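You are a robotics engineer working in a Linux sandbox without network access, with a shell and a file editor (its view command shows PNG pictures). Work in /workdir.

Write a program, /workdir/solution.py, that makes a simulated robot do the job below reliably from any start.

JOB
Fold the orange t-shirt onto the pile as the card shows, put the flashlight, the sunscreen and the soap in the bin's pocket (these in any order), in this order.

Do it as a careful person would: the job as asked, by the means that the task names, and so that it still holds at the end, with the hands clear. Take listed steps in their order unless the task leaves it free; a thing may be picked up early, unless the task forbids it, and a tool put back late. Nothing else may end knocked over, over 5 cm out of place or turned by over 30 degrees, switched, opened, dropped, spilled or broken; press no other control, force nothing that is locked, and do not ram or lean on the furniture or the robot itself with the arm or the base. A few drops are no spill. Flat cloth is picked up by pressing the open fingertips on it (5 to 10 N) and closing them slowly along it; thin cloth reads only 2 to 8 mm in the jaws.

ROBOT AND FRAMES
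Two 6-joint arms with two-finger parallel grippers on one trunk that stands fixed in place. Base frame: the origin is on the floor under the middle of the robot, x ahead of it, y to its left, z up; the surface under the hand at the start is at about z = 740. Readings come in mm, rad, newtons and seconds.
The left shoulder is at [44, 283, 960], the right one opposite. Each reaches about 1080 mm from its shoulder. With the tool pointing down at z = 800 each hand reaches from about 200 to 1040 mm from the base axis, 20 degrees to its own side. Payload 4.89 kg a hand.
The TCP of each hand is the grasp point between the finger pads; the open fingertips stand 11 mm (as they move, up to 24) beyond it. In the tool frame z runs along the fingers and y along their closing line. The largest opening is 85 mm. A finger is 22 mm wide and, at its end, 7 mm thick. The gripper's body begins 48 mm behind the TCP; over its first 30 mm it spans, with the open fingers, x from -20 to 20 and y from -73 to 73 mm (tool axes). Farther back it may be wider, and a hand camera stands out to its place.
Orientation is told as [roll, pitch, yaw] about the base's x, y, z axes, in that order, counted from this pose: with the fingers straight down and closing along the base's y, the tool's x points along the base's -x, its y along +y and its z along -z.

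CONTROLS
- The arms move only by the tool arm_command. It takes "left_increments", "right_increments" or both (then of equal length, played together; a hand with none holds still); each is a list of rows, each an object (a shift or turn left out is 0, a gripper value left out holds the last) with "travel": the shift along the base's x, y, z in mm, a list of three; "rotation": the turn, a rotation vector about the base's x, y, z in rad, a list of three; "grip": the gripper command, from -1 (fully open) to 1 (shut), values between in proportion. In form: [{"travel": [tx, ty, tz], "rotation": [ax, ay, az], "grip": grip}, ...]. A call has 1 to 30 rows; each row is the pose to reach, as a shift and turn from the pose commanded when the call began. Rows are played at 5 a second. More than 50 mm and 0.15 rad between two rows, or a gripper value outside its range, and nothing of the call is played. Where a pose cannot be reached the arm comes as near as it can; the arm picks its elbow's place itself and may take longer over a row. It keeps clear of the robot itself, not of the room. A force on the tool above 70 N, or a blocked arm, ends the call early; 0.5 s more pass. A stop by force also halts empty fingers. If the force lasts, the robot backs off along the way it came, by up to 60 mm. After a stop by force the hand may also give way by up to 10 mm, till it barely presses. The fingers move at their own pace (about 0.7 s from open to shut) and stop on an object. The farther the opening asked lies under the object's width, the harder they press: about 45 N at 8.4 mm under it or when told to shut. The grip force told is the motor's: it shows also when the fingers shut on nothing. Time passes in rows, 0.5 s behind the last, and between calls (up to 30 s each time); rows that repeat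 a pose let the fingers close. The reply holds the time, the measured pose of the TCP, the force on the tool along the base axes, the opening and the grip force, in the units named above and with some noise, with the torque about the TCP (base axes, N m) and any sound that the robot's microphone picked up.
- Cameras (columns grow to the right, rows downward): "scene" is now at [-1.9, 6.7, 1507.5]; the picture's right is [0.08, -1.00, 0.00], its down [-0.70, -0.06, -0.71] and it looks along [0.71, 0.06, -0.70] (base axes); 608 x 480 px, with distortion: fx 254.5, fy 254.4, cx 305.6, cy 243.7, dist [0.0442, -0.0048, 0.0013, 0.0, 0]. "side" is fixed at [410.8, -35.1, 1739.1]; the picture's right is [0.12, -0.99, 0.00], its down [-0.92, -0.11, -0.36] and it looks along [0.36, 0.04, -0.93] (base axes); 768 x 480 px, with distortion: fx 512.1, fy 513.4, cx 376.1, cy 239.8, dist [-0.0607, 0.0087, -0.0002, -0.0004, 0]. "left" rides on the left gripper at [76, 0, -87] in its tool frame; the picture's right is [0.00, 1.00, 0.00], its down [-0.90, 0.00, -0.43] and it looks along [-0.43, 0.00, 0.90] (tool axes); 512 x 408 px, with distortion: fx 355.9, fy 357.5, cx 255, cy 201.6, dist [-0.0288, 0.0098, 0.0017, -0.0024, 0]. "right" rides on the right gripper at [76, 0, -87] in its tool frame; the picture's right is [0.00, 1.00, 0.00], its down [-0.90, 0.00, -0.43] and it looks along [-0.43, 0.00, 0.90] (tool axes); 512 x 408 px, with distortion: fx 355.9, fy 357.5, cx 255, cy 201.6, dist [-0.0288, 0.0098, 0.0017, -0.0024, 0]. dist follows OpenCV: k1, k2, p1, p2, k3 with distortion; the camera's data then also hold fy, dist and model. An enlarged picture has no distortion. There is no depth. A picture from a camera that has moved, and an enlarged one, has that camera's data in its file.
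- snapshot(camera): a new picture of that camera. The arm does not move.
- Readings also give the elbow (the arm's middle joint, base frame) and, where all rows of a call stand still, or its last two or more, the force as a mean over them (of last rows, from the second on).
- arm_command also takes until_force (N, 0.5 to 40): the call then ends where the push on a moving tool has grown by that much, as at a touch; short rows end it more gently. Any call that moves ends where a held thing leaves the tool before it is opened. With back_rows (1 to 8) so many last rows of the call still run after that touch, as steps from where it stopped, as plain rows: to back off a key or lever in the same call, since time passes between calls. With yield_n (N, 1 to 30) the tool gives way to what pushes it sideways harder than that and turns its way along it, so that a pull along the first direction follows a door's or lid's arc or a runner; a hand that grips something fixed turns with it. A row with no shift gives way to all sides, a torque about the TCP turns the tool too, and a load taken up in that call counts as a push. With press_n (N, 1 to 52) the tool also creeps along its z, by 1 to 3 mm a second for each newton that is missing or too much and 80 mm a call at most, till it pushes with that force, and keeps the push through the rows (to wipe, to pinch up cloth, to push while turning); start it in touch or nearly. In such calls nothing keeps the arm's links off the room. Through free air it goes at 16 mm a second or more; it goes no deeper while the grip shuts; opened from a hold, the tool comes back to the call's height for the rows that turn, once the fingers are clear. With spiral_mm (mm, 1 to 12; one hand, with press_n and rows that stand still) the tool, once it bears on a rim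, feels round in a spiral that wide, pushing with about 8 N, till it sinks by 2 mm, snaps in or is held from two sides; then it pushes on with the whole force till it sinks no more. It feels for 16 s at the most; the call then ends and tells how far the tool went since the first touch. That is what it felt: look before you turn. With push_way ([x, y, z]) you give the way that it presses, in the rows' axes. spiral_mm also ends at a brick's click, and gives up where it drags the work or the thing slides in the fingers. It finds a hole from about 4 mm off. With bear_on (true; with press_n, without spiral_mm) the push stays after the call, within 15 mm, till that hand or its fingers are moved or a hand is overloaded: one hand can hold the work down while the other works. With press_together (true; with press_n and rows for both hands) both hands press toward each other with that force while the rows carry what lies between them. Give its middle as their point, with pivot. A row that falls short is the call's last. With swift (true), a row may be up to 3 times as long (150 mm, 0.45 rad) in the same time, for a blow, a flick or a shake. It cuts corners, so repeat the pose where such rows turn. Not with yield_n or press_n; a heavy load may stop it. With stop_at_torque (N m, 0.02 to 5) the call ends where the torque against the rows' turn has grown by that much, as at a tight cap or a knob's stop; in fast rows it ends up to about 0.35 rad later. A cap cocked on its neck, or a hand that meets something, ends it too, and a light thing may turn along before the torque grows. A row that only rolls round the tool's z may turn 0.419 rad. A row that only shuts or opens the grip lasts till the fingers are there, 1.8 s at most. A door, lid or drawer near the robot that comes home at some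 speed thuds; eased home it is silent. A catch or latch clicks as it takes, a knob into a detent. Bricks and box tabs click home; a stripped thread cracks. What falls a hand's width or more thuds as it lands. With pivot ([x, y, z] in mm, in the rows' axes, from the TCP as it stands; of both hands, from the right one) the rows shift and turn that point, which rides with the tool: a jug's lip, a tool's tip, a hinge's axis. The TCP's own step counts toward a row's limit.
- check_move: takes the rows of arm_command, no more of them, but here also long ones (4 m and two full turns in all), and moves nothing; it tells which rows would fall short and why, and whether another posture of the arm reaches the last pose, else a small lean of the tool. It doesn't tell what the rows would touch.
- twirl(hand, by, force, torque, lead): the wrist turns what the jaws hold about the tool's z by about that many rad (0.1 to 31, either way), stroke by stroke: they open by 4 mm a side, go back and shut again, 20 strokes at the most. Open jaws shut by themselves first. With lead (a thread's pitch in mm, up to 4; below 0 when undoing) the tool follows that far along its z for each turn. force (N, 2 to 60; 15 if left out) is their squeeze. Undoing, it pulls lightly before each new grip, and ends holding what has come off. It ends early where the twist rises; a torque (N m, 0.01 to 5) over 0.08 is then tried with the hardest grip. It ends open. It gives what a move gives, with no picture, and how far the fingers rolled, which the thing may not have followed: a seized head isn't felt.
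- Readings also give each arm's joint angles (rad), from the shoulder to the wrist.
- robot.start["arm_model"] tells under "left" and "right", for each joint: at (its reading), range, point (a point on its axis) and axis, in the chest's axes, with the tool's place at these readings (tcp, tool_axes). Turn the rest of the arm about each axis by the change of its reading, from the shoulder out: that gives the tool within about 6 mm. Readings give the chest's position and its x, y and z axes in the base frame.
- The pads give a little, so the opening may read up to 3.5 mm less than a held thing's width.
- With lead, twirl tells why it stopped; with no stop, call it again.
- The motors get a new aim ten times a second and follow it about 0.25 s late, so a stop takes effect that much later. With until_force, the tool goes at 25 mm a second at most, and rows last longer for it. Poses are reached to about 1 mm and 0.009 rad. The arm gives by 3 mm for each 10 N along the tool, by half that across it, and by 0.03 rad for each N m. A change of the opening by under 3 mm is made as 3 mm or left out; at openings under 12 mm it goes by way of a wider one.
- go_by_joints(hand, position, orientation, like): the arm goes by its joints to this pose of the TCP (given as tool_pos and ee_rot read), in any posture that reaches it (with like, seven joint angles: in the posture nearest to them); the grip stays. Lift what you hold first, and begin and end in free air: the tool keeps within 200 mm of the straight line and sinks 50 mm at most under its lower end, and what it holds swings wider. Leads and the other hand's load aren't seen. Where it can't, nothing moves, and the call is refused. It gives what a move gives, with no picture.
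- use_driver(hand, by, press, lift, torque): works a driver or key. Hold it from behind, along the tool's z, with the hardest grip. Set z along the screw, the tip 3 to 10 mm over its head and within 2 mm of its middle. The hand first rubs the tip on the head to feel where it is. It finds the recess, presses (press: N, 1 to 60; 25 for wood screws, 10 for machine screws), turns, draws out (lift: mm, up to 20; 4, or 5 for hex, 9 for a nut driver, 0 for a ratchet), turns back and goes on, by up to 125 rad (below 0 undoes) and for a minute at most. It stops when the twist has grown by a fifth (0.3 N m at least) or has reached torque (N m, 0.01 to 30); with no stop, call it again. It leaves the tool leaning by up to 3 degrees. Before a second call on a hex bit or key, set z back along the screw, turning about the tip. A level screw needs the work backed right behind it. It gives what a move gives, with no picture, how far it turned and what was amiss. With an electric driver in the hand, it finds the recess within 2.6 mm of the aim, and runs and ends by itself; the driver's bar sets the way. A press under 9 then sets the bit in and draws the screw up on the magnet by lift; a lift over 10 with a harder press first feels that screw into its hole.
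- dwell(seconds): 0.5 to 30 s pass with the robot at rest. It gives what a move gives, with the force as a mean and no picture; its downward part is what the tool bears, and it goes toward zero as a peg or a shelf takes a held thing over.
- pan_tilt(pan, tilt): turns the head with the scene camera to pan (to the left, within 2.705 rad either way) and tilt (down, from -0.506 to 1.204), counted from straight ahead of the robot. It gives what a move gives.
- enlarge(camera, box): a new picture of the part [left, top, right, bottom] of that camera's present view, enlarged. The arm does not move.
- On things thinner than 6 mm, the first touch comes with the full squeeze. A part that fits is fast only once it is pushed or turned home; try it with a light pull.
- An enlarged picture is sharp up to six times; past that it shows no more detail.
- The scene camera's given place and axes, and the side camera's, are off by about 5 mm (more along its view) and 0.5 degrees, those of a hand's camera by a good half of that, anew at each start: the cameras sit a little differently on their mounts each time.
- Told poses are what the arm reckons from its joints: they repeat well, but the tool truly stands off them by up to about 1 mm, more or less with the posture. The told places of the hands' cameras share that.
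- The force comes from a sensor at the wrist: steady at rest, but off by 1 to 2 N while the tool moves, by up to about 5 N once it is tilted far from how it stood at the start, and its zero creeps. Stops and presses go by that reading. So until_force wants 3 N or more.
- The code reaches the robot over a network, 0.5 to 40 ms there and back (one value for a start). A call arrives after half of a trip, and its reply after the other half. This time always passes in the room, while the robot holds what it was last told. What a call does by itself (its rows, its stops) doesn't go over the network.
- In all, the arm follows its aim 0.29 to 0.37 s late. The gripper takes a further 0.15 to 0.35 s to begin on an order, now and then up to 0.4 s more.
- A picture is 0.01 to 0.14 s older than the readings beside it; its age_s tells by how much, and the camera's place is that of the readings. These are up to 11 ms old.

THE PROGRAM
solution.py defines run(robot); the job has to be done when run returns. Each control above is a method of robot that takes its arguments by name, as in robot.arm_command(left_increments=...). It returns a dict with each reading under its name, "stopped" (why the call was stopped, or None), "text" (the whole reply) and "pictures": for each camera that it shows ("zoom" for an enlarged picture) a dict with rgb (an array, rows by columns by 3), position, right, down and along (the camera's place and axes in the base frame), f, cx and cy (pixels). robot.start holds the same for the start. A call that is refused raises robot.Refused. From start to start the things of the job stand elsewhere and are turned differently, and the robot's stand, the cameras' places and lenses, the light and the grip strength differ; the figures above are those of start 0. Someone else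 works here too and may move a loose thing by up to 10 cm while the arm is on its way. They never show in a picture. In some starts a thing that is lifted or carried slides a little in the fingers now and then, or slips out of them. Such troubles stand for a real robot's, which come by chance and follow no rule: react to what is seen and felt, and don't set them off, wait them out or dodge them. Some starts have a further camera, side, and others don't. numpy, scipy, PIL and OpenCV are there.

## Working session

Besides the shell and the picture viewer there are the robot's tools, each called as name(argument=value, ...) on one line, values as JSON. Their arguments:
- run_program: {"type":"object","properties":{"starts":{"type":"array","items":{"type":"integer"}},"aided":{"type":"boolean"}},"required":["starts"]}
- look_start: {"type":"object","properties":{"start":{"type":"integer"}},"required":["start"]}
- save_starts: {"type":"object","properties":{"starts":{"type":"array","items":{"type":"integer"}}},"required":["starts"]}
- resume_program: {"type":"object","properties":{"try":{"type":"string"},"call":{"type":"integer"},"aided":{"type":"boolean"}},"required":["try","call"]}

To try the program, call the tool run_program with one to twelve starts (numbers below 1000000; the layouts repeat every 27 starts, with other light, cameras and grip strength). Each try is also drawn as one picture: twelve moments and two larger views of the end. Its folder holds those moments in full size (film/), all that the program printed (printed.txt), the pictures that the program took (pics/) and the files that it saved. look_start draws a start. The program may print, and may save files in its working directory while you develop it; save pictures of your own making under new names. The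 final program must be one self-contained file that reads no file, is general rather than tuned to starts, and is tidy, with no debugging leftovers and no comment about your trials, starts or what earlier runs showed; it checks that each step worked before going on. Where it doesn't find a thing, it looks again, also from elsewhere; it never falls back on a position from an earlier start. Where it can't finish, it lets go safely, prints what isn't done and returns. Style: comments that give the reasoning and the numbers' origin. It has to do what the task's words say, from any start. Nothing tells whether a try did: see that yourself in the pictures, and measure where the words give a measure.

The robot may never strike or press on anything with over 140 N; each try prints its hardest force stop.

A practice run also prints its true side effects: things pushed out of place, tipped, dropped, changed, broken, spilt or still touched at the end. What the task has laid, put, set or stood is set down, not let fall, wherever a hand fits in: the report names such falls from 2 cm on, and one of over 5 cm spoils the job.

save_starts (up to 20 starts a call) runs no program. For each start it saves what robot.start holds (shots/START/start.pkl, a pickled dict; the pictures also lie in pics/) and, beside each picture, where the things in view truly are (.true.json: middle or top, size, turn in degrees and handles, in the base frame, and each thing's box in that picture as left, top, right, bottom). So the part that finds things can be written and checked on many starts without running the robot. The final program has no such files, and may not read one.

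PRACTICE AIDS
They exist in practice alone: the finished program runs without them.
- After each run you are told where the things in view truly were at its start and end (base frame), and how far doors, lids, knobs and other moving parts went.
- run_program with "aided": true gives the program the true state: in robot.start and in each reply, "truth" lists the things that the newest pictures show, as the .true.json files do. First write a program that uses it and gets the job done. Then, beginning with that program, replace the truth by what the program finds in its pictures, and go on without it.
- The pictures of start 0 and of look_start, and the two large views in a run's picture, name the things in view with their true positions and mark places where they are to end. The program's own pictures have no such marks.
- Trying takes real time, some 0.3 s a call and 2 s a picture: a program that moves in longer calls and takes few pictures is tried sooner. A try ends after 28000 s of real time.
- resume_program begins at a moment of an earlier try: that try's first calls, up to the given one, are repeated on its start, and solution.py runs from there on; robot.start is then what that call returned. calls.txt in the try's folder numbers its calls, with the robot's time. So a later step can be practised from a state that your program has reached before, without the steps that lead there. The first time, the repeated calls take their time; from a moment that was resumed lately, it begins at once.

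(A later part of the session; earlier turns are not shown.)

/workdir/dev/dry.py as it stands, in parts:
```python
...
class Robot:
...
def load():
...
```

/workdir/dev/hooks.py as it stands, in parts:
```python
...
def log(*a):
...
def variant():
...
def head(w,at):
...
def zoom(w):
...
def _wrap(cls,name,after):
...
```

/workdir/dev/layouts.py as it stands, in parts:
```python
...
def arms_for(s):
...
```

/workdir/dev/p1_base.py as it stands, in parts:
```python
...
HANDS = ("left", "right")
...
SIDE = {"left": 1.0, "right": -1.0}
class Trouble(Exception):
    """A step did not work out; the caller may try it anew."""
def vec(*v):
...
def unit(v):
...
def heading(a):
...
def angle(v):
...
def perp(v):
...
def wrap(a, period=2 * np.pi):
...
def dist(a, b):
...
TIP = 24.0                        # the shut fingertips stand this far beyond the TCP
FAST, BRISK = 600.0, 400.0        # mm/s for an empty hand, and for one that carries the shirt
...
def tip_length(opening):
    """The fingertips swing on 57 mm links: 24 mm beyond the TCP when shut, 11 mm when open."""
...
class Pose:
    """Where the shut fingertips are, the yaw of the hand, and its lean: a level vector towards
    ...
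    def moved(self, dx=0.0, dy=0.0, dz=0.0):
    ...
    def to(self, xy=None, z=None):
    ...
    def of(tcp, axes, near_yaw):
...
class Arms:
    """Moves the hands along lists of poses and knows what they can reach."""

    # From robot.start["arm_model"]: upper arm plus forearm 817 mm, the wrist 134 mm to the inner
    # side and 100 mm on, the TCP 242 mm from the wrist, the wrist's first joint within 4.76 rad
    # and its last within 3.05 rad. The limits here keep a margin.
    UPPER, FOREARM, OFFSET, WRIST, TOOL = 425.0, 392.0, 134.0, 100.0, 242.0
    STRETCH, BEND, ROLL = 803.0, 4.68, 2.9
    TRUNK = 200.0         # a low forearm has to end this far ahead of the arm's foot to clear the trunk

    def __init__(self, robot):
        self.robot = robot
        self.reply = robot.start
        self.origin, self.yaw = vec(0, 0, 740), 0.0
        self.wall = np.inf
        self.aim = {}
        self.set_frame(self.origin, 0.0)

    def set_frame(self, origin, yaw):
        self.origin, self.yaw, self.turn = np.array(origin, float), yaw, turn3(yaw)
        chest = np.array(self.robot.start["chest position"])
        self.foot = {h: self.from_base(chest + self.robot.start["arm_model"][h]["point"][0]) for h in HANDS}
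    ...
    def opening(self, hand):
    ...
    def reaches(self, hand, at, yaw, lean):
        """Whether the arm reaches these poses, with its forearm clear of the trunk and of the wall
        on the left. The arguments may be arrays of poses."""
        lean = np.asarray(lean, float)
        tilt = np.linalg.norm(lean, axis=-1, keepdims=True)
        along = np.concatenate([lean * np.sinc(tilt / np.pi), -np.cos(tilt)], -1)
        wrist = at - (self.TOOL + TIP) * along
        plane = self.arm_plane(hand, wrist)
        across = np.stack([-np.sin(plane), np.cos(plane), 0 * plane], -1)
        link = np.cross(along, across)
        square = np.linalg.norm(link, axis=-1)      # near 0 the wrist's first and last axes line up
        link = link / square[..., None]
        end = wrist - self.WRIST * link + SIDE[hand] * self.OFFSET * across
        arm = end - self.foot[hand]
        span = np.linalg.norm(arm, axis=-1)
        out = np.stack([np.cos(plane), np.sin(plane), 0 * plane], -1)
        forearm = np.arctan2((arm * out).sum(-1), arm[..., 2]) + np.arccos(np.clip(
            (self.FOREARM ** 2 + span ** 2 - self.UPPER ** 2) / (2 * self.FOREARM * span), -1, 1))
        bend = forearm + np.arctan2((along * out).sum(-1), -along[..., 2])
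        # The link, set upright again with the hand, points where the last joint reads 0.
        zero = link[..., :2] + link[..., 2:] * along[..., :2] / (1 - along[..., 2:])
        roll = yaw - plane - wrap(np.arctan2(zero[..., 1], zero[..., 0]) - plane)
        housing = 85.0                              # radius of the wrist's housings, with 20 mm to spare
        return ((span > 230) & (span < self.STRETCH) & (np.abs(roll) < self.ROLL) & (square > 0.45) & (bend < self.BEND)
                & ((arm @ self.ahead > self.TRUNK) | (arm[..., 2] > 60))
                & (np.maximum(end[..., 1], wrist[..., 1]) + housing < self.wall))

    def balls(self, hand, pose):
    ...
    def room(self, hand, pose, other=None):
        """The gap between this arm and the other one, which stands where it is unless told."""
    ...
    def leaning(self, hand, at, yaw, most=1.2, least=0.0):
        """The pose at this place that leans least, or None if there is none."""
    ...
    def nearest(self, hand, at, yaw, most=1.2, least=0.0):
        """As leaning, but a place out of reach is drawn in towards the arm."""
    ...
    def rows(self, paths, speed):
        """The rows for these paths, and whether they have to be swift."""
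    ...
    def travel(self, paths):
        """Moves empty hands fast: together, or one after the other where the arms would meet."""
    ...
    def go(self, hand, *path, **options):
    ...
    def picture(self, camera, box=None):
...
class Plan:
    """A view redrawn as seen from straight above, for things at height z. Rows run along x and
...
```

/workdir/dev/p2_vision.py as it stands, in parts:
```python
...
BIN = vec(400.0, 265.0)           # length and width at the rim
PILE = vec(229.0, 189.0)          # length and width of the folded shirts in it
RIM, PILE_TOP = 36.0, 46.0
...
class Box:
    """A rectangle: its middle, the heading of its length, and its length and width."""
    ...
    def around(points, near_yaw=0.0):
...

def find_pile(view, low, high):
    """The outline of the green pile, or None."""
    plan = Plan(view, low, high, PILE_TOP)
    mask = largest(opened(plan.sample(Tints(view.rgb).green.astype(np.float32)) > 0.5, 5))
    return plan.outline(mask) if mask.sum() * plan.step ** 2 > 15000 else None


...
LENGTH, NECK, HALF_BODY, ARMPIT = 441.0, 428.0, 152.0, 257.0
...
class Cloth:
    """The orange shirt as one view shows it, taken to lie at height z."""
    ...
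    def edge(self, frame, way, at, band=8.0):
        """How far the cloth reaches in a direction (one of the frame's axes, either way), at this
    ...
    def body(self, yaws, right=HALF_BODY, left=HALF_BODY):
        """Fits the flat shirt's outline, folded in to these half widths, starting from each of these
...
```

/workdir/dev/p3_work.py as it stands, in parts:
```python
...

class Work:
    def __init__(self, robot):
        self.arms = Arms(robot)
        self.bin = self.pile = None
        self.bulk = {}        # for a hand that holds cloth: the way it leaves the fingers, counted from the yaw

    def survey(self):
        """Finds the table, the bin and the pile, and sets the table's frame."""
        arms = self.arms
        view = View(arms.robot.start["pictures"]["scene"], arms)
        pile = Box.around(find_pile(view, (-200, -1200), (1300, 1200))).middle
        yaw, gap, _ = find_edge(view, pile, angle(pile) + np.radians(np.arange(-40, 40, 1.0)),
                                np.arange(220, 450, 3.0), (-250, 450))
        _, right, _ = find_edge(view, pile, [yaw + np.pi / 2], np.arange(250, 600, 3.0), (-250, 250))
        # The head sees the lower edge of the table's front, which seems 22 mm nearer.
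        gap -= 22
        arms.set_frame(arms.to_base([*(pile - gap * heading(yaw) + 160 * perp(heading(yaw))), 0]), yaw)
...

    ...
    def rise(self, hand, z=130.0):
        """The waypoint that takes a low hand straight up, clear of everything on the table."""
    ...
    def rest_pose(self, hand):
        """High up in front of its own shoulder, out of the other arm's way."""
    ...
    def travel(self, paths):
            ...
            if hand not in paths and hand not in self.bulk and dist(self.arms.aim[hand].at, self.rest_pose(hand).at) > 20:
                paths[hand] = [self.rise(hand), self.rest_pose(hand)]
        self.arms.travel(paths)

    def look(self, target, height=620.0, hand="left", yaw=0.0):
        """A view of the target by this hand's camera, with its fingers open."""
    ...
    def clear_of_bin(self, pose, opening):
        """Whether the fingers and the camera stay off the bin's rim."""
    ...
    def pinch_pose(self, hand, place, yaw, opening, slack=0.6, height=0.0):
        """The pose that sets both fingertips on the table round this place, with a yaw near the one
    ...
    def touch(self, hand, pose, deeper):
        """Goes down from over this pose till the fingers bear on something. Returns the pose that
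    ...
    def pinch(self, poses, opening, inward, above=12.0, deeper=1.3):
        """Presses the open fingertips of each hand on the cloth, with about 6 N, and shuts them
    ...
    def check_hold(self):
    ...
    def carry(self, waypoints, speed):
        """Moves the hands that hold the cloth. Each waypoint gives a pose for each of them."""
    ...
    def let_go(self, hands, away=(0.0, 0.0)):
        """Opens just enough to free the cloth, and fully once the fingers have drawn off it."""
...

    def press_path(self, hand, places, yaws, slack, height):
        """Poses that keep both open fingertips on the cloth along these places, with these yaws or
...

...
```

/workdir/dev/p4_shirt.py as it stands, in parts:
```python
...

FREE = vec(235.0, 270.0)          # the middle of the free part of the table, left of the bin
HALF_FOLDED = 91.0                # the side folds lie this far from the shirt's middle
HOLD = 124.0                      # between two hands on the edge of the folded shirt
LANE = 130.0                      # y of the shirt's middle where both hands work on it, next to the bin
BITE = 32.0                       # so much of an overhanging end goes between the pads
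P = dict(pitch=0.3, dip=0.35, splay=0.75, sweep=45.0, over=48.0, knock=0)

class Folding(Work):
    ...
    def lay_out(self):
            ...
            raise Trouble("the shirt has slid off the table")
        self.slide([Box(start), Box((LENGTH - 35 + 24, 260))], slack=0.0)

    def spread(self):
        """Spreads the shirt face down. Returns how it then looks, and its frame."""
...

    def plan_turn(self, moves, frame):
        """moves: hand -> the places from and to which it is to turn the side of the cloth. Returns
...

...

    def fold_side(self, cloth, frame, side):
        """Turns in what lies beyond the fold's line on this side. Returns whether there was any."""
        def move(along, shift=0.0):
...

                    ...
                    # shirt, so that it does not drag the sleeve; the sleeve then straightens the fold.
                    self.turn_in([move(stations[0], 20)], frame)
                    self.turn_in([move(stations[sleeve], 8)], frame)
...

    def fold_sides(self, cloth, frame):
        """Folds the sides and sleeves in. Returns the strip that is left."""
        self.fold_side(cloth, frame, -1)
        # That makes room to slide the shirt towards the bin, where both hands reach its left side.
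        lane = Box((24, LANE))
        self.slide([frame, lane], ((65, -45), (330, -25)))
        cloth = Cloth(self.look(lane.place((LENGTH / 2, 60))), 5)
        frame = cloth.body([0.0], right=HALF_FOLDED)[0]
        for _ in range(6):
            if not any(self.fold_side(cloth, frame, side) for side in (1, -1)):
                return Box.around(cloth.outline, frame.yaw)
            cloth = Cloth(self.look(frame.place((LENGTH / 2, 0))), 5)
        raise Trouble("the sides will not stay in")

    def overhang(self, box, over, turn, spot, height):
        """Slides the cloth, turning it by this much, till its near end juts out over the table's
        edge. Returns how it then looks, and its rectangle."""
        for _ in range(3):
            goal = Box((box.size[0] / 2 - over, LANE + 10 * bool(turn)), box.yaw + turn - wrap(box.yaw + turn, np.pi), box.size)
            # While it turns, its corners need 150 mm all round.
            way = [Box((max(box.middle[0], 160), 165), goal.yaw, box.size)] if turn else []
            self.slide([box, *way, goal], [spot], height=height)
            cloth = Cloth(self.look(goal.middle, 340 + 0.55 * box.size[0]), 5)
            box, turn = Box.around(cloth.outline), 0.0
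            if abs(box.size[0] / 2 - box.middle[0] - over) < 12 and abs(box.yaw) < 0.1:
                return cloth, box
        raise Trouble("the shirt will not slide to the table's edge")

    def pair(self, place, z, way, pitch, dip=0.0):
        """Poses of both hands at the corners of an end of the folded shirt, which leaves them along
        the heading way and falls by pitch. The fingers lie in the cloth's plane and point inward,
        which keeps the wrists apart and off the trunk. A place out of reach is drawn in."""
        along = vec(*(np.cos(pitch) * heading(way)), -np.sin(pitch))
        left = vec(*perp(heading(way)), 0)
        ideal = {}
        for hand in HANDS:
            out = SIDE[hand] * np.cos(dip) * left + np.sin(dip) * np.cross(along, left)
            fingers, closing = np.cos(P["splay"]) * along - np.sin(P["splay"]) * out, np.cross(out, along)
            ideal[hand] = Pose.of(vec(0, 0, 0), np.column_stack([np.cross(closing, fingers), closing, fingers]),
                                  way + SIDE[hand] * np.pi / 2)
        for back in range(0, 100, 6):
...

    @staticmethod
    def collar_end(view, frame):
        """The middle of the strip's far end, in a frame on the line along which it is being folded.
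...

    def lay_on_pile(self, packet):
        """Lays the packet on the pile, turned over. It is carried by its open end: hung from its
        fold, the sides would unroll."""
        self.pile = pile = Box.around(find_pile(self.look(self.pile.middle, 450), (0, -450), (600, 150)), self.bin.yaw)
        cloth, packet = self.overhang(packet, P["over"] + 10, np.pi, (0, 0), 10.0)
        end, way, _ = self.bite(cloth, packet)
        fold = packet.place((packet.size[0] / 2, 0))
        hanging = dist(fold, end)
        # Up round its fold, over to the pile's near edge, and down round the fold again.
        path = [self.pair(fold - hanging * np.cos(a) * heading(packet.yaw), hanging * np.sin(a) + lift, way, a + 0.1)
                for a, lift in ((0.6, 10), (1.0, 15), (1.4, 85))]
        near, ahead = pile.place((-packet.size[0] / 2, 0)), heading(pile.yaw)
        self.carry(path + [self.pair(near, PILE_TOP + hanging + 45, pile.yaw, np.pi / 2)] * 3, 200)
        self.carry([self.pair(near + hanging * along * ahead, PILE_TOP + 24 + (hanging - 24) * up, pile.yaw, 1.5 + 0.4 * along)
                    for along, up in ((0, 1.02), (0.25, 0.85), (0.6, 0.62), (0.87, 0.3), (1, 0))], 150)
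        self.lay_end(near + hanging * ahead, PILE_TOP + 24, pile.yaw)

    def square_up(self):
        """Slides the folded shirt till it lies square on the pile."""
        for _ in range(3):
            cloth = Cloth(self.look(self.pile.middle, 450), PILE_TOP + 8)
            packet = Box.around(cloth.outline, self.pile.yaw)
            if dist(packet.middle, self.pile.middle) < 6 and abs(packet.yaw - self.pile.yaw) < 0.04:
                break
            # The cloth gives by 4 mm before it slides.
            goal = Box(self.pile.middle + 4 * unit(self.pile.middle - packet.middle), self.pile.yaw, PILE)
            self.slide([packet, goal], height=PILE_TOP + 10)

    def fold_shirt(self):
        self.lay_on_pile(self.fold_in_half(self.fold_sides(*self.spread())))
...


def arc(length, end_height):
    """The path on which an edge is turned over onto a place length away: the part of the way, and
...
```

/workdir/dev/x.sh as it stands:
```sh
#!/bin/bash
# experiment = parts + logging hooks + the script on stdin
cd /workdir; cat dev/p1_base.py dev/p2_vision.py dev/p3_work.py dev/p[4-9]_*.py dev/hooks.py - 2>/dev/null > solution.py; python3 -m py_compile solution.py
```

```bash
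cd /workdir/dev; mkdir -p old/v17; cp p[1-4]_*.py hooks.py e9.py old/v17/; python3 - <<'EOF'
import re
def sub(f,a,b,n=1):
    s=open(f).read(); assert s.count(a)>=1,(f,a); open(f,'w').write(s.replace(a,b,n))
f='p1_base.py'
sub(f,'''        """Whether the arm reaches these poses, with its forearm clear of the trunk and of the wall
        on the left. The arguments may be arrays of poses."""''','''        """Whether the arm reaches these poses, with its forearm clear of the trunk, of the wall on
        the left and of what stands on the table. The arguments may be arrays of poses."""''')
sub(f,'''        housing = 85.0                              # radius of the wrist's housings, with 20 mm to spare
        return ((span > 230) & (span < self.STRETCH) & (np.abs(roll) < self.ROLL) & (square > 0.45) & (bend < self.BEND)
                & ((arm @ self.ahead > self.TRUNK) | (arm[..., 2] > 60))
                & (np.maximum(end[..., 1], wrist[..., 1]) + housing < self.wall))
''','''        good = ((span > 230) & (span < self.STRETCH) & (np.abs(roll) < self.ROLL) & (square > 0.45) & (bend < self.BEND)
                & ((arm @ self.ahead > self.TRUNK) | (arm[..., 2] > 60))
                & (np.maximum(end[..., 1], wrist[..., 1]) + self.HOUSING + 15 < self.wall))
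        forearm = np.sin(forearm)[..., None] * out + np.cos(forearm)[..., None] * vec(0, 0, 1)
        for back, radius in ((0, self.HOUSING), (120, 55), (240, 55)):
            for corner in self.STEPS:
                good &= np.linalg.norm(np.maximum((end - back * forearm - corner) * (-1, 1, 1), 0), axis=-1) > radius
        return good
''')
sub(f,'''    TRUNK = 200.0         # a low forearm has to end this far ahead of the arm's foot to clear the trunk
''','''    TRUNK = 200.0         # a low forearm has to end this far ahead of the arm's foot to clear the trunk
    HOUSING = 70.0        # radius of the wrist's housings, with 10 mm to spare
    # The table as a flight of steps, each given by its upper front left corner: its top, the bin
    # with the pile, and the things to the right of the bin.
    STEPS = ((0, 2000, 0), (0, 0, 46), (20, -290, 96))
''')
f='p2_vision.py'
sub(f,'''def find_pile(view, low, high):
    """The outline of the green pile, or None."""
    plan = Plan(view, low, high, PILE_TOP)
''','''def find_pile(view, low, high):
    """The outline of the green pile, or None. Seen from aslant, the outline has its near part low
    down and its far part, which tapers, half way up: 16 mm above the table on average."""
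    plan = Plan(view, low, high, 16.0)
''')
f='p3_work.py'
s=open(f).read()
i=s.index('    def press_path(')
s=s[:i]+'''    def press_paths(self, hand, places, yaws, slack, height):
        """Lists of poses that keep both open fingertips on the cloth along these places, with these
        yaws or their reverse, give or take slack; the most upright first."""
        turn, flip, tilt = (a.ravel() for a in np.meshgrid(
            np.linspace(-slack, slack, 11), np.arange(-3, 4) * np.pi, np.arange(-0.8, 0.81, 0.1)))
        yaws = yaws + (turn + flip)[:, None]
        lean = tilt[:, None, None] * np.moveaxis(heading(yaws), 0, -1)
        z = height + 11 * np.abs(np.sin(tilt)) - (TIP - tip_length(85.0)) * np.cos(tilt)
        at = np.concatenate([np.broadcast_to(places, lean.shape), np.broadcast_to(z[:, None, None], (*yaws.shape, 1))], -1)
        good = (self.arms.reaches(hand, at, yaws, lean) & self.arms.reaches(hand, at + (0, 0, 65), yaws, lean)).all(1)
        cost = np.abs(tilt) + 0.2 * np.abs(turn) + 0.05 * np.abs(yaws.mean(1) + 0.5 * SIDE[hand])
        return [[Pose(*pose) for pose in zip(at[k], yaws[k], lean[k])] for k in np.argsort(cost) if good[k]]

    def slide(self, frames, spots=((0, 0),), slack=np.pi / 2, height=0.0, deeper=2.2):
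        """Slides the cloth from the first of these frames through the others. The open fingertips
        press on it at one or two spots of the frame, side by side across it give or take slack. Cloth
        holds on the pads and on itself better than on what it lies on, so it follows as one piece."""
        arms = self.arms
        steps = [Box(a.middle + s * (b.middle - a.middle), a.yaw + s * (b.yaw - a.yaw))
                 for a, b in zip(frames, frames[1:]) for s in np.linspace(0, 1, 5)]
        yaws = np.array([step.yaw for step in steps])

        def ways(hand, spot):
            return self.press_paths(hand, [step.place(spot) for step in steps], yaws, slack, height)

        pairs = itertools.product(ways("right", spots[0])[:8], ways("left", spots[1])[:80]) if len(spots) == 2 else ()
        both = ({"right": right, "left": left} for right, left in pairs
                if all(arms.room("left", left[k].moved(dz=a), right[k].moved(dz=b)) > 8
                       for k, a, b in ((0, 22, 0), (0, 0, 0), (0, 65, 65), (-1, 0, 0))))
        single = ({hand: path} for hand in HANDS for path in ways(hand, np.mean(spots, 0)))
        paths = next(itertools.chain(both, single), None)
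        if paths is None:
            raise Trouble("the hands cannot slide the shirt there")
        self.travel({h: [(self.rise(h), 85.0), path[0].moved(dz=65), (path[0].moved(dz=22), 85.0, 200)]
                     for h, path in paths.items()})
        for hand, path in paths.items():
            dz = self.touch(hand, path[0], deeper).at[2] - path[0].at[2]
            paths[hand] = [pose.moved(dz=dz) for pose in (*path, path[-1], path[-1].moved(dz=40))]
        arms.move(paths, 130)

    def put_down(self):
        """After a mishap, lays down whatever the hands hold of the shirt on the free part of the table."""
        arms = self.arms
        holding = [hand for hand in self.bulk if arms.opening(hand) > 0.8]
        keep = ["left"] if "left" in holding else holding
        if set(self.bulk) - set(keep):
            self.let_go(set(self.bulk) - set(keep))
        for hand in keep:
            self.travel({})
            yaw = arms.aim[hand].yaw
            path = [self.rise(hand, 300), *[arms.nearest(hand, (x, FREE[1], z), yaw) for x, z in ((200, 480), (330, 50))]]
            arms.go(hand, *path, speed=BRISK)
            self.let_go([hand])
'''
open(f,'w').write(s)
sub(f,'''                paths[hand] = [self.rise(hand), self.rest_pose(hand)]
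        self.arms.travel(paths)''','''                paths[hand] = [self.rise(hand), self.rest_pose(hand)]
        if paths:
            self.arms.travel(paths)''')
sub(f,'''FREE = ''','''FREE = ''') if 'FREE = ' in open(f).read() else None

f='p4_shirt.py'
sub(f,'''BITE = 32.0                       # so much of an overhanging end goes between the pads
P = dict(pitch=0.3, dip=0.35, splay=0.75, sweep=45.0, over=48.0, knock=0)''','''P = dict(pitch=0.3, dip=0.35, splay=0.75, sweep=25.0, over=45.0, over2=56.0, short=24.0, back=20.0, light=0.3)''')
sub(f,"Box((LENGTH - 35 + 24, 260))","Box((LENGTH - 35 + 34, 245))")
s=open(f).read()
i=s.index('    def plan_turn('); j=s.index('    def fold_side(')
s=s[:i]+'''    def plan_turn(self, moves, frame, skew):
        """moves: hand -> the places from and to which it is to turn the side of the cloth. The first
        of them pinches with a yaw that is off by skew, and comes square on the way. Returns the poses
        of the pinch and of the way from there, or None if the hands cannot do that."""
        arms = self.arms
        skews = dict(zip(moves, (skew, 0.0)))
        poses = {h: self.pinch_pose(h, start, frame.yaw + skews[h], 30.0, 0.3) for h, (start, _) in moves.items()}
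        if None in poses.values():
            return None
        plan = [arms.poses({h: pose.at for h, pose in poses.items()}, {h: pose.yaw for h, pose in poses.items()},
                           {h: pose.lean for h, pose in poses.items()}, True)]
        for step in zip(*[arc(dist(*move), 11.0) for move in moves.values()]):
            if plan[-1]:
                places = {h: vec(*(poses[h].at[:2] + s * (end - start)), z) for (h, (start, end)), (s, z) in zip(moves.items(), step)}
                plan.append(arms.poses(places, {h: poses[h].yaw - step[0][0] * skews[h] for h in moves},
                                       {h: pose.lean for h, pose in plan[-1].items()}))
        return plan if plan[-1] and max(np.linalg.norm(pose.lean) for pose in plan[-1].values()) < 0.9 else None

    def turn_in(self, moves, frame):
        """Turns the side of the cloth over at one or two points, each given as the places from and
        to. Returns False, without moving, if the hands cannot do that. At the hem's left corner the
        right hand reaches farther if it pinches along the corner's diagonal."""
        ways = ([(("right", "left"), 0.0), (("left", "right"), 0.0), (("right", "left"), 0.55)] if len(moves) == 2
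                else [(("left",), 0.0), (("right",), 0.0)])
        for hands, skew in ways:
            plan = self.plan_turn(dict(zip(hands, moves)), frame, skew)
            if plan:
                inward = unit(moves[0][1] - moves[0][0])
                self.pinch(plan[0], 30.0, inward)
                self.carry(plan[1:], 150)
                self.let_go(hands, 6 * inward)
                return True
        return False

'''+s[j:]
i=s.index('    def fold_sides('); j=s.index('    @staticmethod\n    def collar_end')
s=s[:i]+'''    def fold_sides(self, cloth, frame):
        """Folds the sides and sleeves in. Returns the strip that is left."""
        self.fold_side(cloth, frame, -1)
        # That makes room to slide the shirt towards the bin, where both hands reach its left side.
        lane = Box((24, LANE))
        self.slide([frame, lane], ((60, -55), (330, -20)))
        cloth = Cloth(self.look(lane.place((LENGTH / 2, 60))), 5)
        frame, inside = cloth.body([0.0], right=HALF_FOLDED)
        if np.mean(np.abs(inside) < 20) < 0.75:
            raise Trouble("the shirt has lost its shape")
        for _ in range(5):
            if not any(self.fold_side(cloth, frame, side) for side in (1, -1)):
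                return Box.around(cloth.outline, frame.yaw)
            cloth = Cloth(self.look(frame.place((LENGTH / 2, 0))), 5)
        raise Trouble("the sides will not stay in")

    def overhang(self, box, over, turn, spot, height):
        """Slides the cloth, turning it by this much, till its near end juts out over the table's
        edge. Returns how it then looks, and its rectangle as if that end did not droop."""
        length = box.size[0]
        for _ in range(3):
            goal = Box((length / 2 - over, LANE + 15 * bool(turn)), box.yaw + turn - wrap(box.yaw + turn, np.pi))
            # While it turns, its corners need 150 mm all round.
            way = [Box((max(box.middle[0], 160), 165), goal.yaw)] if turn else []
            self.slide([box, *way, goal], [spot], height=height)
            cloth = Cloth(self.look(goal.middle, 340 + 0.55 * length), 8)
            box, turn = Box.around(cloth.outline), 0.0
            box = Box(box.place(((box.size[0] - length) / 2, 0)), box.yaw, (length, box.size[1]))
            if abs(length / 2 - box.middle[0] - over) < 10 and abs(box.yaw) < 0.1:
                return cloth, box
        raise Trouble("the shirt will not slide to the table's edge")

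    def pair(self, place, z, way, pitch, dip=0.0, give=100):
        """Poses of both hands at the corners of an end of the folded shirt, which leaves them along
        the heading way and falls by pitch. The fingers lie in the cloth's plane and point inward,
        which keeps the wrists apart and off the trunk. A place out of reach is drawn in by up to give."""
        along = vec(*(np.cos(pitch) * heading(way)), -np.sin(pitch))
        left = vec(*perp(heading(way)), 0)
        ideal = {}
        for hand in HANDS:
            out = SIDE[hand] * np.cos(dip) * left + np.sin(dip) * np.cross(along, left)
            fingers, closing = np.cos(P["splay"]) * along - np.sin(P["splay"]) * out, np.cross(out, along)
            ideal[hand] = Pose.of(vec(0, 0, 0), np.column_stack([np.cross(closing, fingers), closing, fingers]),
                                  way + SIDE[hand] * np.pi / 2)
        for back in range(0, give + 1, 6):
            poses = self.arms.poses({h: vec(place[0] - back, place[1], z) + SIDE[h] * HOLD / 2 * left for h in HANDS},
                                    {h: ideal[h].yaw for h in HANDS}, {h: ideal[h].lean for h in HANDS})
            if poses:
                return poses
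        raise Trouble("the arms cannot hold the shirt at %s" % place.round())

    def bite(self, end, way):
        """Takes the overhanging end with both hands, one finger under it and one over it: unlike a
        pinch, that gets all layers. way is the heading of the cloth. Returns how deep they hold."""
        # The corners of the lower fingers reach 8 mm beyond their tips, and keep 5 mm off the table.
        depth = -13 - end[0] - HOLD / 2 * abs(np.sin(way))

        def lower_tips(along, z, opening, pitch=P["pitch"]):
            place = end + along * heading(way)
            poses = self.pair(place + 20 * heading(way), z + 0.4 * opening, way, pitch, P["dip"])
            for hand, pose in poses.items():
                tip = pose.axes @ (0, opening / 2 * SIDE[hand], tip_length(opening) - TIP)
                pose.at = vec(*(place + SIDE[hand] * HOLD / 2 * perp(heading(way))), z) - tip
            return poses

        # The lower fingers come down beyond the end, go under it and lift it level. The hands sink
        # as they shut, so that those fingers stay where they are.
        above = lower_tips(-18, 80, 85.0, 0.9)
        self.travel({h: [(self.rise(h), 85.0), above[h]] for h in HANDS})
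        steps = [(lower_tips(along, z, opening), opening, speed) for along, z, opening, speed in
                 ((-22, -50, 85.0, 200), (depth - 4, -50, 85.0, 200), (depth - 2, -28, 72.0, 80), (depth - 1, -14, 56.0, 40),
                  (depth, -4, 40.0, 25), (depth, 2, 24.0, 25))]
        if self.arms.move({h: [(poses[h], opening, speed) for poses, opening, speed in steps] for h in HANDS}):
            raise Trouble("the hands met something at the table's edge")
        self.arms.move({h: [(self.arms.aim[h], 0.0)] for h in HANDS})
        self.bulk = {h: way - self.arms.aim[h].yaw for h in HANDS}
        self.check_hold()
        return depth

    def lay_end(self, place, z, way):
        """Lets go of a bitten end. It stands up between the fingers, and the near ones tip it over."""
        arms = self.arms
        path = [self.pair(place + P["sweep"] * heading(way), z + dz, way, 1.8) for dz in (10, 50)]
        arms.move({h: [(arms.aim[h], 26.0), (path[0][h], 26.0, 120), path[1][h]] for h in HANDS})
        self.bulk = {}

    def fold_in_half(self, strip):
        """Folds the hem up to the shoulders. Returns the packet."""
        cloth, strip = self.overhang(strip, P["over"], 0.0, (-70, 0), 0.0)
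        way, ahead, length = strip.yaw, heading(strip.yaw), strip.size[0]
        sides = [cloth.edge(strip, vec(0, side), P["over"] + 15 - length / 2) for side in (1, -1)]
        hem = strip.place((-length / 2, (sides[0] - sides[1]) / 2))
        depth = self.bite(hem, way)
        hem += depth * ahead
        # The hem is to end 12 mm short of the collar's points; it slides on as it is let go.
        short = P["short"] + depth
        reach = length - short - depth

        # The right hand may not reach the shoulders; the strip is then drawn back as far as is needed.
        def within_reach(pull):
            place = hem + (reach + P["sweep"] + 10 - pull) * ahead + (0, 20 - HOLD / 2)
            return self.arms.leaning("right", (*place, 24), -np.pi / 2, 0.85)

        start = hem - next((pull for pull in range(0, 150, 10) if within_reach(pull)), 150) * ahead
        rising = [self.pair(start + s * reach * ahead, max(z, 50), way, 1.1) for s, z in arc(reach, 20.0)[1:4]]
        self.carry([self.pair(start + 15 * ahead, 50, way, 1.1), *rising], 200)

        # Any slack at one hand has turned the strip on the way. With the hem upright, both hand
        # cameras see where the collar has come to lie.
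        frame = Box(start + reach / 2 * ahead, way)
        top = frame.place(np.mean([self.collar_end(self.arms.picture(h), frame) for h in HANDS], 0))
        way = angle(top - start)
        goal = top - short * heading(way)
        self.carry([self.pair(frame.middle + (2 * s - 1) * (goal - frame.middle), z, way, 0.6 + 1.3 * s)
                    for s, z in arc(reach, 24.0)[4:]], 200)
        self.lay_end(goal, 24.0, way)
        packet = Box.around(Cloth(self.look(goal - 60 * ahead, 450), 10).outline, way)
        if np.any(np.abs(packet.size - PILE) > 30):
            raise Trouble("the folded shirt measures %s" % packet.size.round())
        return packet

'''+s[j:]
i=s.index('    def lay_on_pile('); j=s.index('    def fold_shirt(')
s=s[:i]+'''    def lay_on_pile(self, packet):
        """Lays the packet on the pile, turned over. It is carried by its open end: hung from its
        fold, the sides would unroll."""
        self.pile = pile = Box.around(find_pile(self.look(self.pile.middle, 450), (0, -450), (600, 150)), self.bin.yaw)
        packet = self.overhang(packet, P["over2"], np.pi, (0, 0), 10.0)[1]
        length, way = packet.size[0], packet.yaw
        hanging = length - self.bite(packet.place((-length / 2, 0)), way)
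        # Up round its fold, over to the pile's near edge, and down round the fold again.
        fold = packet.place((length / 2, 0))
        path = [self.pair(fold - hanging * np.cos(a) * heading(way), hanging * np.sin(a) + lift, way, a + 0.1)
                for a, lift in ((0.6, 10), (1.0, 15), (1.4, 85))]
        near, ahead = pile.place((-length / 2 - P["back"], 0)), heading(pile.yaw)
        self.carry(path + [self.pair(near + 12 * ahead, PILE_TOP + hanging + 45, pile.yaw, np.pi / 2)] * 3, 200)
        self.carry([self.pair(near + hanging * along * ahead, PILE_TOP + 24 + (hanging - 24) * up, pile.yaw, 1.5 + 0.4 * along)
                    for along, up in ((0.06, 1.02), (0.3, 0.85), (0.62, 0.62), (0.87, 0.3), (1, 0))], 150)
        self.lay_end(near + hanging * ahead, PILE_TOP + 24, pile.yaw)

    def square_up(self):
        """Slides the folded shirt till it lies square on the pile."""
        for _ in range(3):
            cloth = Cloth(self.look(self.pile.middle, 450), PILE_TOP + 12)
            packet = Box.around(cloth.outline, self.pile.yaw)
            if dist(packet.middle, self.pile.middle) < 6 and abs(packet.yaw - self.pile.yaw) < 0.04:
                break
            # The cloth gives by 4 mm before it slides.
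            goal = Box(self.pile.middle + 4 * unit(self.pile.middle - packet.middle), self.pile.yaw, PILE)
            self.slide([packet, goal], height=PILE_TOP + 10, deeper=P["light"])

'''+s[j:]
open(f,'w').write(s)
sub(f,'''FREE = vec(235.0, 270.0)          # the middle of the free part of the table, left of the bin
''','')
sub('p3_work.py','''

class Work:''','''
FREE = vec(235.0, 270.0)          # the middle of the free part of the table, left of the bin


class Work:''')
sub('p3_work.py','''        # The head sees the lower edge''','''        # The head sees the lower edge''')
EOF
cd ..; dev/x.sh < dev/e9.py; cd dev; time python3 mock.py 2>&1 | cut -c1-220
```

```text
0 ok t=142 cpu 2.7 turns 2 touch 6 fold_in_half/g/bite:l fold_in_half:l lay_on_pile/g/bite:l
1 ok t=137 cpu 2.3 turns 2 touch 6 
2 ok t=139 cpu 2.9 turns 2 touch 6 
3 ok t=140 cpu 2.8 turns 2 touch 6 
4 ok t=139 cpu 2.3 turns 2 touch 6 
5 ok t=137 cpu 2.4 turns 2 touch 6 
6 ok t=139 cpu 2.8 turns 2 touch 6 
7 ok t=146 cpu 2.7 turns 3 touch 6 lay_on_pile/g/bite:l
8 ok t=147 cpu 2.7 turns 3 touch 6 fold_in_half/g/bite:l fold_in_half:l lay_on_pile:l lay_on_pile/g/bite:l
9 ok t=140 cpu 2.4 turns 2 touch 6 fold_in_half/g/bite:l fold_in_half:l
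10 fold_shirt spread take_hem pinch_tip: Trouble('the left hand cannot get at the shirt') t=2 cpu 0.2 turns 0 touch 0 
11 ok t=139 cpu 2.5 turns 2 touch 6 fold_in_half/g/bite:l fold_in_half:l lay_on_pile/g/bite:l
12 ok t=145 cpu 2.7 turns 3 touch 6 
13 ok t=144 cpu 2.3 turns 3 touch 6 fold_in_half/g/bite:l fold_in_half:l lay_on_pile/g/bite:l
14 ok t=146 cpu 2.7 turns 3 touch 5 fold_in_half/g/bite:l fold_in_half:l lay_on_pile/g/bite:l
15 ok t=139 cpu 2.4 turns 2 touch 6 fold_in_half/g/bite:l fold_in_half:l lay_on_pile/g/bite:l
16 ok t=142 cpu 2.9 turns 2 touch 6 fold_in_half/g/bite:l fold_in_half:l lay_on_pile/g/bite:l
17 ok t=145 cpu 2.6 turns 3 touch 6 fold_in_half/g/bite:l fold_in_half:l lay_on_pile:l lay_on_pile/g/bite:l
18 ok t=140 cpu 2.4 turns 2 touch 6 fold_in_half/g/bite:l fold_in_half:l lay_on_pile/g/bite:l
19 ok t=141 cpu 2.7 turns 2 touch 6 
20 ok t=142 cpu 2.9 turns 2 touch 6 fold_in_half/g/bite:l lay_on_pile:l lay_on_pile/g/bite:l
21 ok t=144 cpu 2.3 turns 3 touch 6 fold_in_half/g/bite:l fold_in_half:l lay_on_pile:l lay_on_pile/g/bite:l
22 ok t=147 cpu 2.4 turns 3 touch 6 fold_in_half/g/bite:l fold_in_half:l lay_on_pile/g/bite:l
23 ok t=140 cpu 3.0 turns 2 touch 6 
24 ok t=146 cpu 2.7 turns 3 touch 6 fold_in_half:l
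25 ok t=141 cpu 3.0 turns 2 touch 6 fold_in_half/g/bite:l fold_in_half:l lay_on_pile:l lay_on_pile/g/bite:l
26 ok t=139 cpu 2.8 turns 2 touch 6 spread/take_hem:l spread/take_hem/let_go:l
real	1m20.088s
user	1m14.691s
sys	0m3.552s
```

```bash
cd /workdir/dev; cat > /tmp/t1.py <<'EOF'
import sys; sys.path.insert(0,'/workdir/dev')
from dry import *
import layouts
ns=load(); globals().update({k:v for k,v in ns.items() if not k.startswith('__')})
np.set_printoptions(precision=2,suppress=True)
for s in (0,7,8,12,13,14,17,21,22,24):
    A0,b,T=layouts.arms_for(s); w=Folding(Robot(s,None)); A=w.arms
    A.set_frame(A0.origin,A0.yaw); A.wall=A0.wall; w.bin=Box(b.middle,b.yaw,BIN)
    res=[]
    for lane in (130,120,110,100):
      fr=Box((22,lane),0.02)
      mv={'right':(fr.place((16,138)),fr.place((16,44))),'left':(fr.place((312,225)),fr.place((312,-43)))}
      r=''
      for skew in (0,0.55,0.9):
        p=w.pinch_pose('right',mv['right'][0],fr.yaw+skew,30.,0.3)
        r+='P' if w.plan_turn(mv,fr,skew) else 'p' if p else '-'
      res.append(r)
    print(s,A.foot['right'][:2].round(),round(dist(A.foot['right'][:2],(38,268))),res)
EOF
python3 /tmp/t1.py
```

```text
0 [-518. -606.] 1036 ['-PP', '-PP', 'pPP', 'PPP']
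7 [-564. -610.] 1064 ['---', '--p', '--p', '-PP']
8 [-513. -623.] 1048 ['--p', '-PP', '-PP', '-PP']
12 [-565. -588.] 1047 ['--p', '-PP', '-PP', 'PPP']
13 [-520. -642.] 1067 ['---', '--p', '--p', '-PP']
14 [-518. -700.] 1116 ['---', '---', '---', '---']
17 [-513. -643.] 1064 ['---', '--p', '--p', '-PP']
21 [-504. -660.] 1075 ['---', '---', '--p', '--p']
22 [-521. -641.] 1067 ['---', '--p', '--p', '-PP']
24 [-524. -649.] 1075 ['---', '---', '--p', '--p']
```

```bash
cd /workdir/dev; cat > /tmp/t2.py <<'EOF'
import sys; sys.path.insert(0,'/workdir/dev')
from dry import *
import layouts
ns=load(); globals().update({k:v for k,v in ns.items() if not k.startswith('__')})
np.set_printoptions(precision=2,suppress=True)
def why(A,h,p):
    out=[]
    for k,vals in (('BEND',(4.72,4.76,5.2)),('TRUNK',(180,160,100)),('STEPS',[()]),('STRETCH',(817,)),('ROLL',(3.05,))):
        for v in vals:
            setattr(A,k,v); ok=A.reaches(h,p.at,p.yaw,p.lean); delattr(A,k)
            if ok: out.append((k,v)); break
    return out
play=Arms.play
def checked(self,rows,**o):
    for h in rows:
        for i,(p,_) in enumerate(rows[h]):
            if not self.reaches(h,p.at,p.yaw,p.lean): print('  ',h,i,p.at.round(),p.lean,why(self,h,p))
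    return play(self,rows,**o)
Arms.play=checked
Arms.call=lambda s,n,**a:setattr(s,'reply',getattr(s.robot,n)(**a)) or s.reply
for s in (0,21,25):
    A0,b,T=layouts.arms_for(s); w=Folding(Robot(s,None)); A=w.arms
    A.set_frame(A0.origin,A0.yaw); A.wall=A0.wall; w.bin=Box(b.middle,b.yaw,BIN)
    print(s,A.foot['left']); w.bite(vec(-45,130),0.0); print({h:(A.aim[h].at,A.aim[h].lean) for h in HANDS})
    w.carry([w.pair(vec(x,130),z,0.,1.1) for x,z in ((-100,50),(-110,50),(-60,110),(0,150))],200)
EOF
python3 /tmp/t2.py
```

```text
0 [-518.49  234.38  220.1 ]
   left 13 [ -7. 186.  12.] [ 0.68 -0.8 ] [('TRUNK', 180)]
   left 14 [ -9. 187.  12.] [ 0.68 -0.8 ] [('TRUNK', 180)]
   left 0 [ -9. 187.  12.] [ 0.68 -0.8 ] [('TRUNK', 180)]
{'left': (array([ -8.69, 187.45,  12.24]), array([ 0.68, -0.8 ])), 'right': (array([-9.47, 72.32, 12.63]), array([0.78, 0.8 ]))}
   left 0 [-22. 188.  18.] [ 0.61 -0.79] [('TRUNK', 180)]
   left 1 [-35. 189.  23.] [ 0.54 -0.79] [('TRUNK', 180)]
21 [-504.35  179.65  220.  ]
   left 8 [  1. 175.   1.] [ 0.68 -0.9 ] [('TRUNK', 180)]
   left 9 [ -1. 178.   5.] [ 0.68 -0.9 ] [('TRUNK', 180)]
   left 10 [ -2. 181.   9.] [ 0.68 -0.9 ] [('TRUNK', 180)]
   left 11 [ -4. 183.  11.] [ 0.68 -0.9 ] [('TRUNK', 180)]
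   left 12 [ -6. 185.  13.] [ 0.68 -0.9 ] [('TRUNK', 180)]
   left 13 [ -9. 188.  13.] [ 0.68 -0.9 ] [('TRUNK', 180)]
   left 0 [ -9. 188.  13.] [ 0.68 -0.9 ] [('TRUNK', 180)]
{'left': (array([ -8.91, 188.28,  12.66]), array([ 0.68, -0.9 ])), 'right': (array([-9.47, 72.32, 12.63]), array([0.78, 0.8 ]))}
   left 0 [-22. 189.  18.] [ 0.62 -0.86] [('TRUNK', 180)]
   left 1 [-35. 189.  23.] [ 0.57 -0.83] [('TRUNK', 180)]
   left 2 [-48. 190.  29.] [ 0.51 -0.8 ] [('TRUNK', 160)]
   left 3 [-61. 190.  34.] [ 0.45 -0.77] [('TRUNK', 160)]
   left 4 [-74. 191.  39.] [ 0.39 -0.74] [('TRUNK', 160)]
   left 5 [-87. 191.  45.] [ 0.33 -0.71] [('TRUNK', 160)]
25 [-520.97  271.79  219.9 ]
   left 10 [ -2. 177.   5.] [ 0.78 -0.8 ] [('TRUNK', 180)]
   left 11 [ -3. 180.   9.] [ 0.78 -0.8 ] [('TRUNK', 180)]
   left 12 [ -5. 182.  11.] [ 0.78 -0.8 ] [('TRUNK', 180)]
   left 13 [ -6. 184.  13.] [ 0.78 -0.8 ] [('TRUNK', 180)]
   left 14 [ -9. 188.  13.] [ 0.78 -0.8 ] [('TRUNK', 180)]
   left 0 [ -9. 188.  13.] [ 0.78 -0.8 ] [('TRUNK', 180)]
{'left': (array([ -9.47, 187.68,  12.63]), array([ 0.78, -0.8 ])), 'right': (array([-9.47, 72.32, 12.63]), array([0.78, 0.8 ]))}
   left 0 [-22. 188.  18.] [ 0.71 -0.81] [('TRUNK', 180)]
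   left 1 [-35. 189.  23.] [ 0.64 -0.82] [('TRUNK', 180)]
   left 2 [-48. 190.  29.] [ 0.57 -0.83] [('TRUNK', 180)]
   left 3 [-61. 190.  34.] [ 0.49 -0.84] [('TRUNK', 180)]
   left 4 [-74. 191.  39.] [ 0.42 -0.85] [('TRUNK', 180)]
   left 5 [-87. 191.  45.] [ 0.35 -0.86] [('TRUNK', 180)]
```

```bash
cd /workdir/dev; python3 - <<'EOF'
def sub(f,a,b,n=1):
    s=open(f).read(); assert s.count(a)>=1,(f,a); open(f,'w').write(s.replace(a,b,n))
f='p4_shirt.py'
sub(f,"poses = self.pair(place + 20 * heading(way), z + 0.4 * opening","poses = self.pair(place + 0.22 * opening * heading(way), z + 0.4 * opening")
sub(f,"self.carry([self.pair(start + 15 * ahead, 50, way, 1.1), *rising], 200)","self.carry([self.pair(hem - 10 * ahead, 35, way, 0.8), self.pair(start + 15 * ahead, 50, way, 1.1), *rising], 200)")
sub(f,"move(stations[0], 20)","move(stations[0], P['shift'])")
sub(f,"light=0.3)","light=0.3, shift=20.0, lane=122.0)")
sub(f,"lane = Box((24, LANE))","lane = Box((22, P['lane']))")
sub('p3_work.py',"""        return [[Pose(*pose) for pose in zip(at[k], yaws[k], lean[k])] for k in np.argsort(cost) if good[k]]""",
"""        paths = [[Pose(*pose) for pose in zip(at[k], yaws[k], lean[k])] for k in np.argsort(cost) if good[k]]
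        return [path for path in paths[:80] if self.clear_of_bin(path[-1], 85.0)]""")
sub('p3_work.py',"""ways("left", spots[1])[:80])""","""ways("left", spots[1]))""")
EOF
cat > e9.py <<'EOF'
VAR={0:dict(),1:dict(sweep=15.0),2:dict(sweep=35.0),3:dict(light=0.0),
     4:dict(),5:dict(over=40.0,light=0.8),7:dict(sweep=15.0,shift=10.0),8:dict(over2=62.0),
     9:dict(over=50.0,light=0.0),13:dict(shift=10.0),14:dict(shift=4.0),17:dict(over2=62.0)}
def _peek(r,w,*a,**k):
    A=w.arms; at=np.mean([A.aim[h].at for h in HANDS],0); head(w,at+(40,0,-20)); zoom(w); log('  depth',r)
_wrap(Folding,'bite',_peek)
_le=Folding.lay_end
def _lay_end(w,*a):
    A=w.arms; at=np.mean([A.aim[h].at for h in HANDS],0); head(w,at+(-90,0,0)); zoom(w); _le(w,*a)
Folding.lay_end=_lay_end
def stereo(w):
    for yaw in (-0.9,0.5):
        w.look(w.pile.middle,300,'left',yaw)
def main(robot):
    P.update(VAR.get(variant(),{})); log(P)
    w=Folding(robot); w.survey()
    for k in range(2):
        try:
            strip=w.fold_sides(*w.spread()); break
        except Trouble as e:
            log('TROUBLE',e); w.put_down()
    else: return
    try:
        w.lay_on_pile(w.fold_in_half(strip)); w.square_up(); stereo(w)
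    except Trouble as e:
        log('TROUBLE',e); zoom(w); w.put_down(); w.look(FREE)
EOF
cd ..; dev/x.sh < dev/e9.py; cd dev; python3 mock.py 0,1,7,8,12,14,21,25 2>&1 | cut -c1-220
```

```text
0 fold_shirt square_up slide slide: Trouble('the hands cannot slide the shirt there') t=137 cpu 2.7 turns 2 touch 5 lay_on_pile/g/bite:l
1 fold_shirt square_up slide slide: Trouble('the hands cannot slide the shirt there') t=131 cpu 2.4 turns 2 touch 5 
7 fold_shirt square_up slide slide: Trouble('the hands cannot slide the shirt there') t=141 cpu 2.7 turns 3 touch 5 
8 fold_shirt square_up slide slide: Trouble('the hands cannot slide the shirt there') t=142 cpu 2.8 turns 3 touch 5 lay_on_pile/g/bite:l
12 fold_shirt square_up slide slide: Trouble('the hands cannot slide the shirt there') t=139 cpu 2.7 turns 3 touch 5 
14 fold_shirt square_up slide slide: Trouble('the hands cannot slide the shirt there') t=141 cpu 2.5 turns 3 touch 4 fold_in_half:l
21 fold_shirt square_up slide slide: Trouble('the hands cannot slide the shirt there') t=139 cpu 2.4 turns 3 touch 5 fold_in_half:l
25 fold_shirt square_up slide slide: Trouble('the hands cannot slide the shirt there') t=136 cpu 2.9 turns 2 touch 5 
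```

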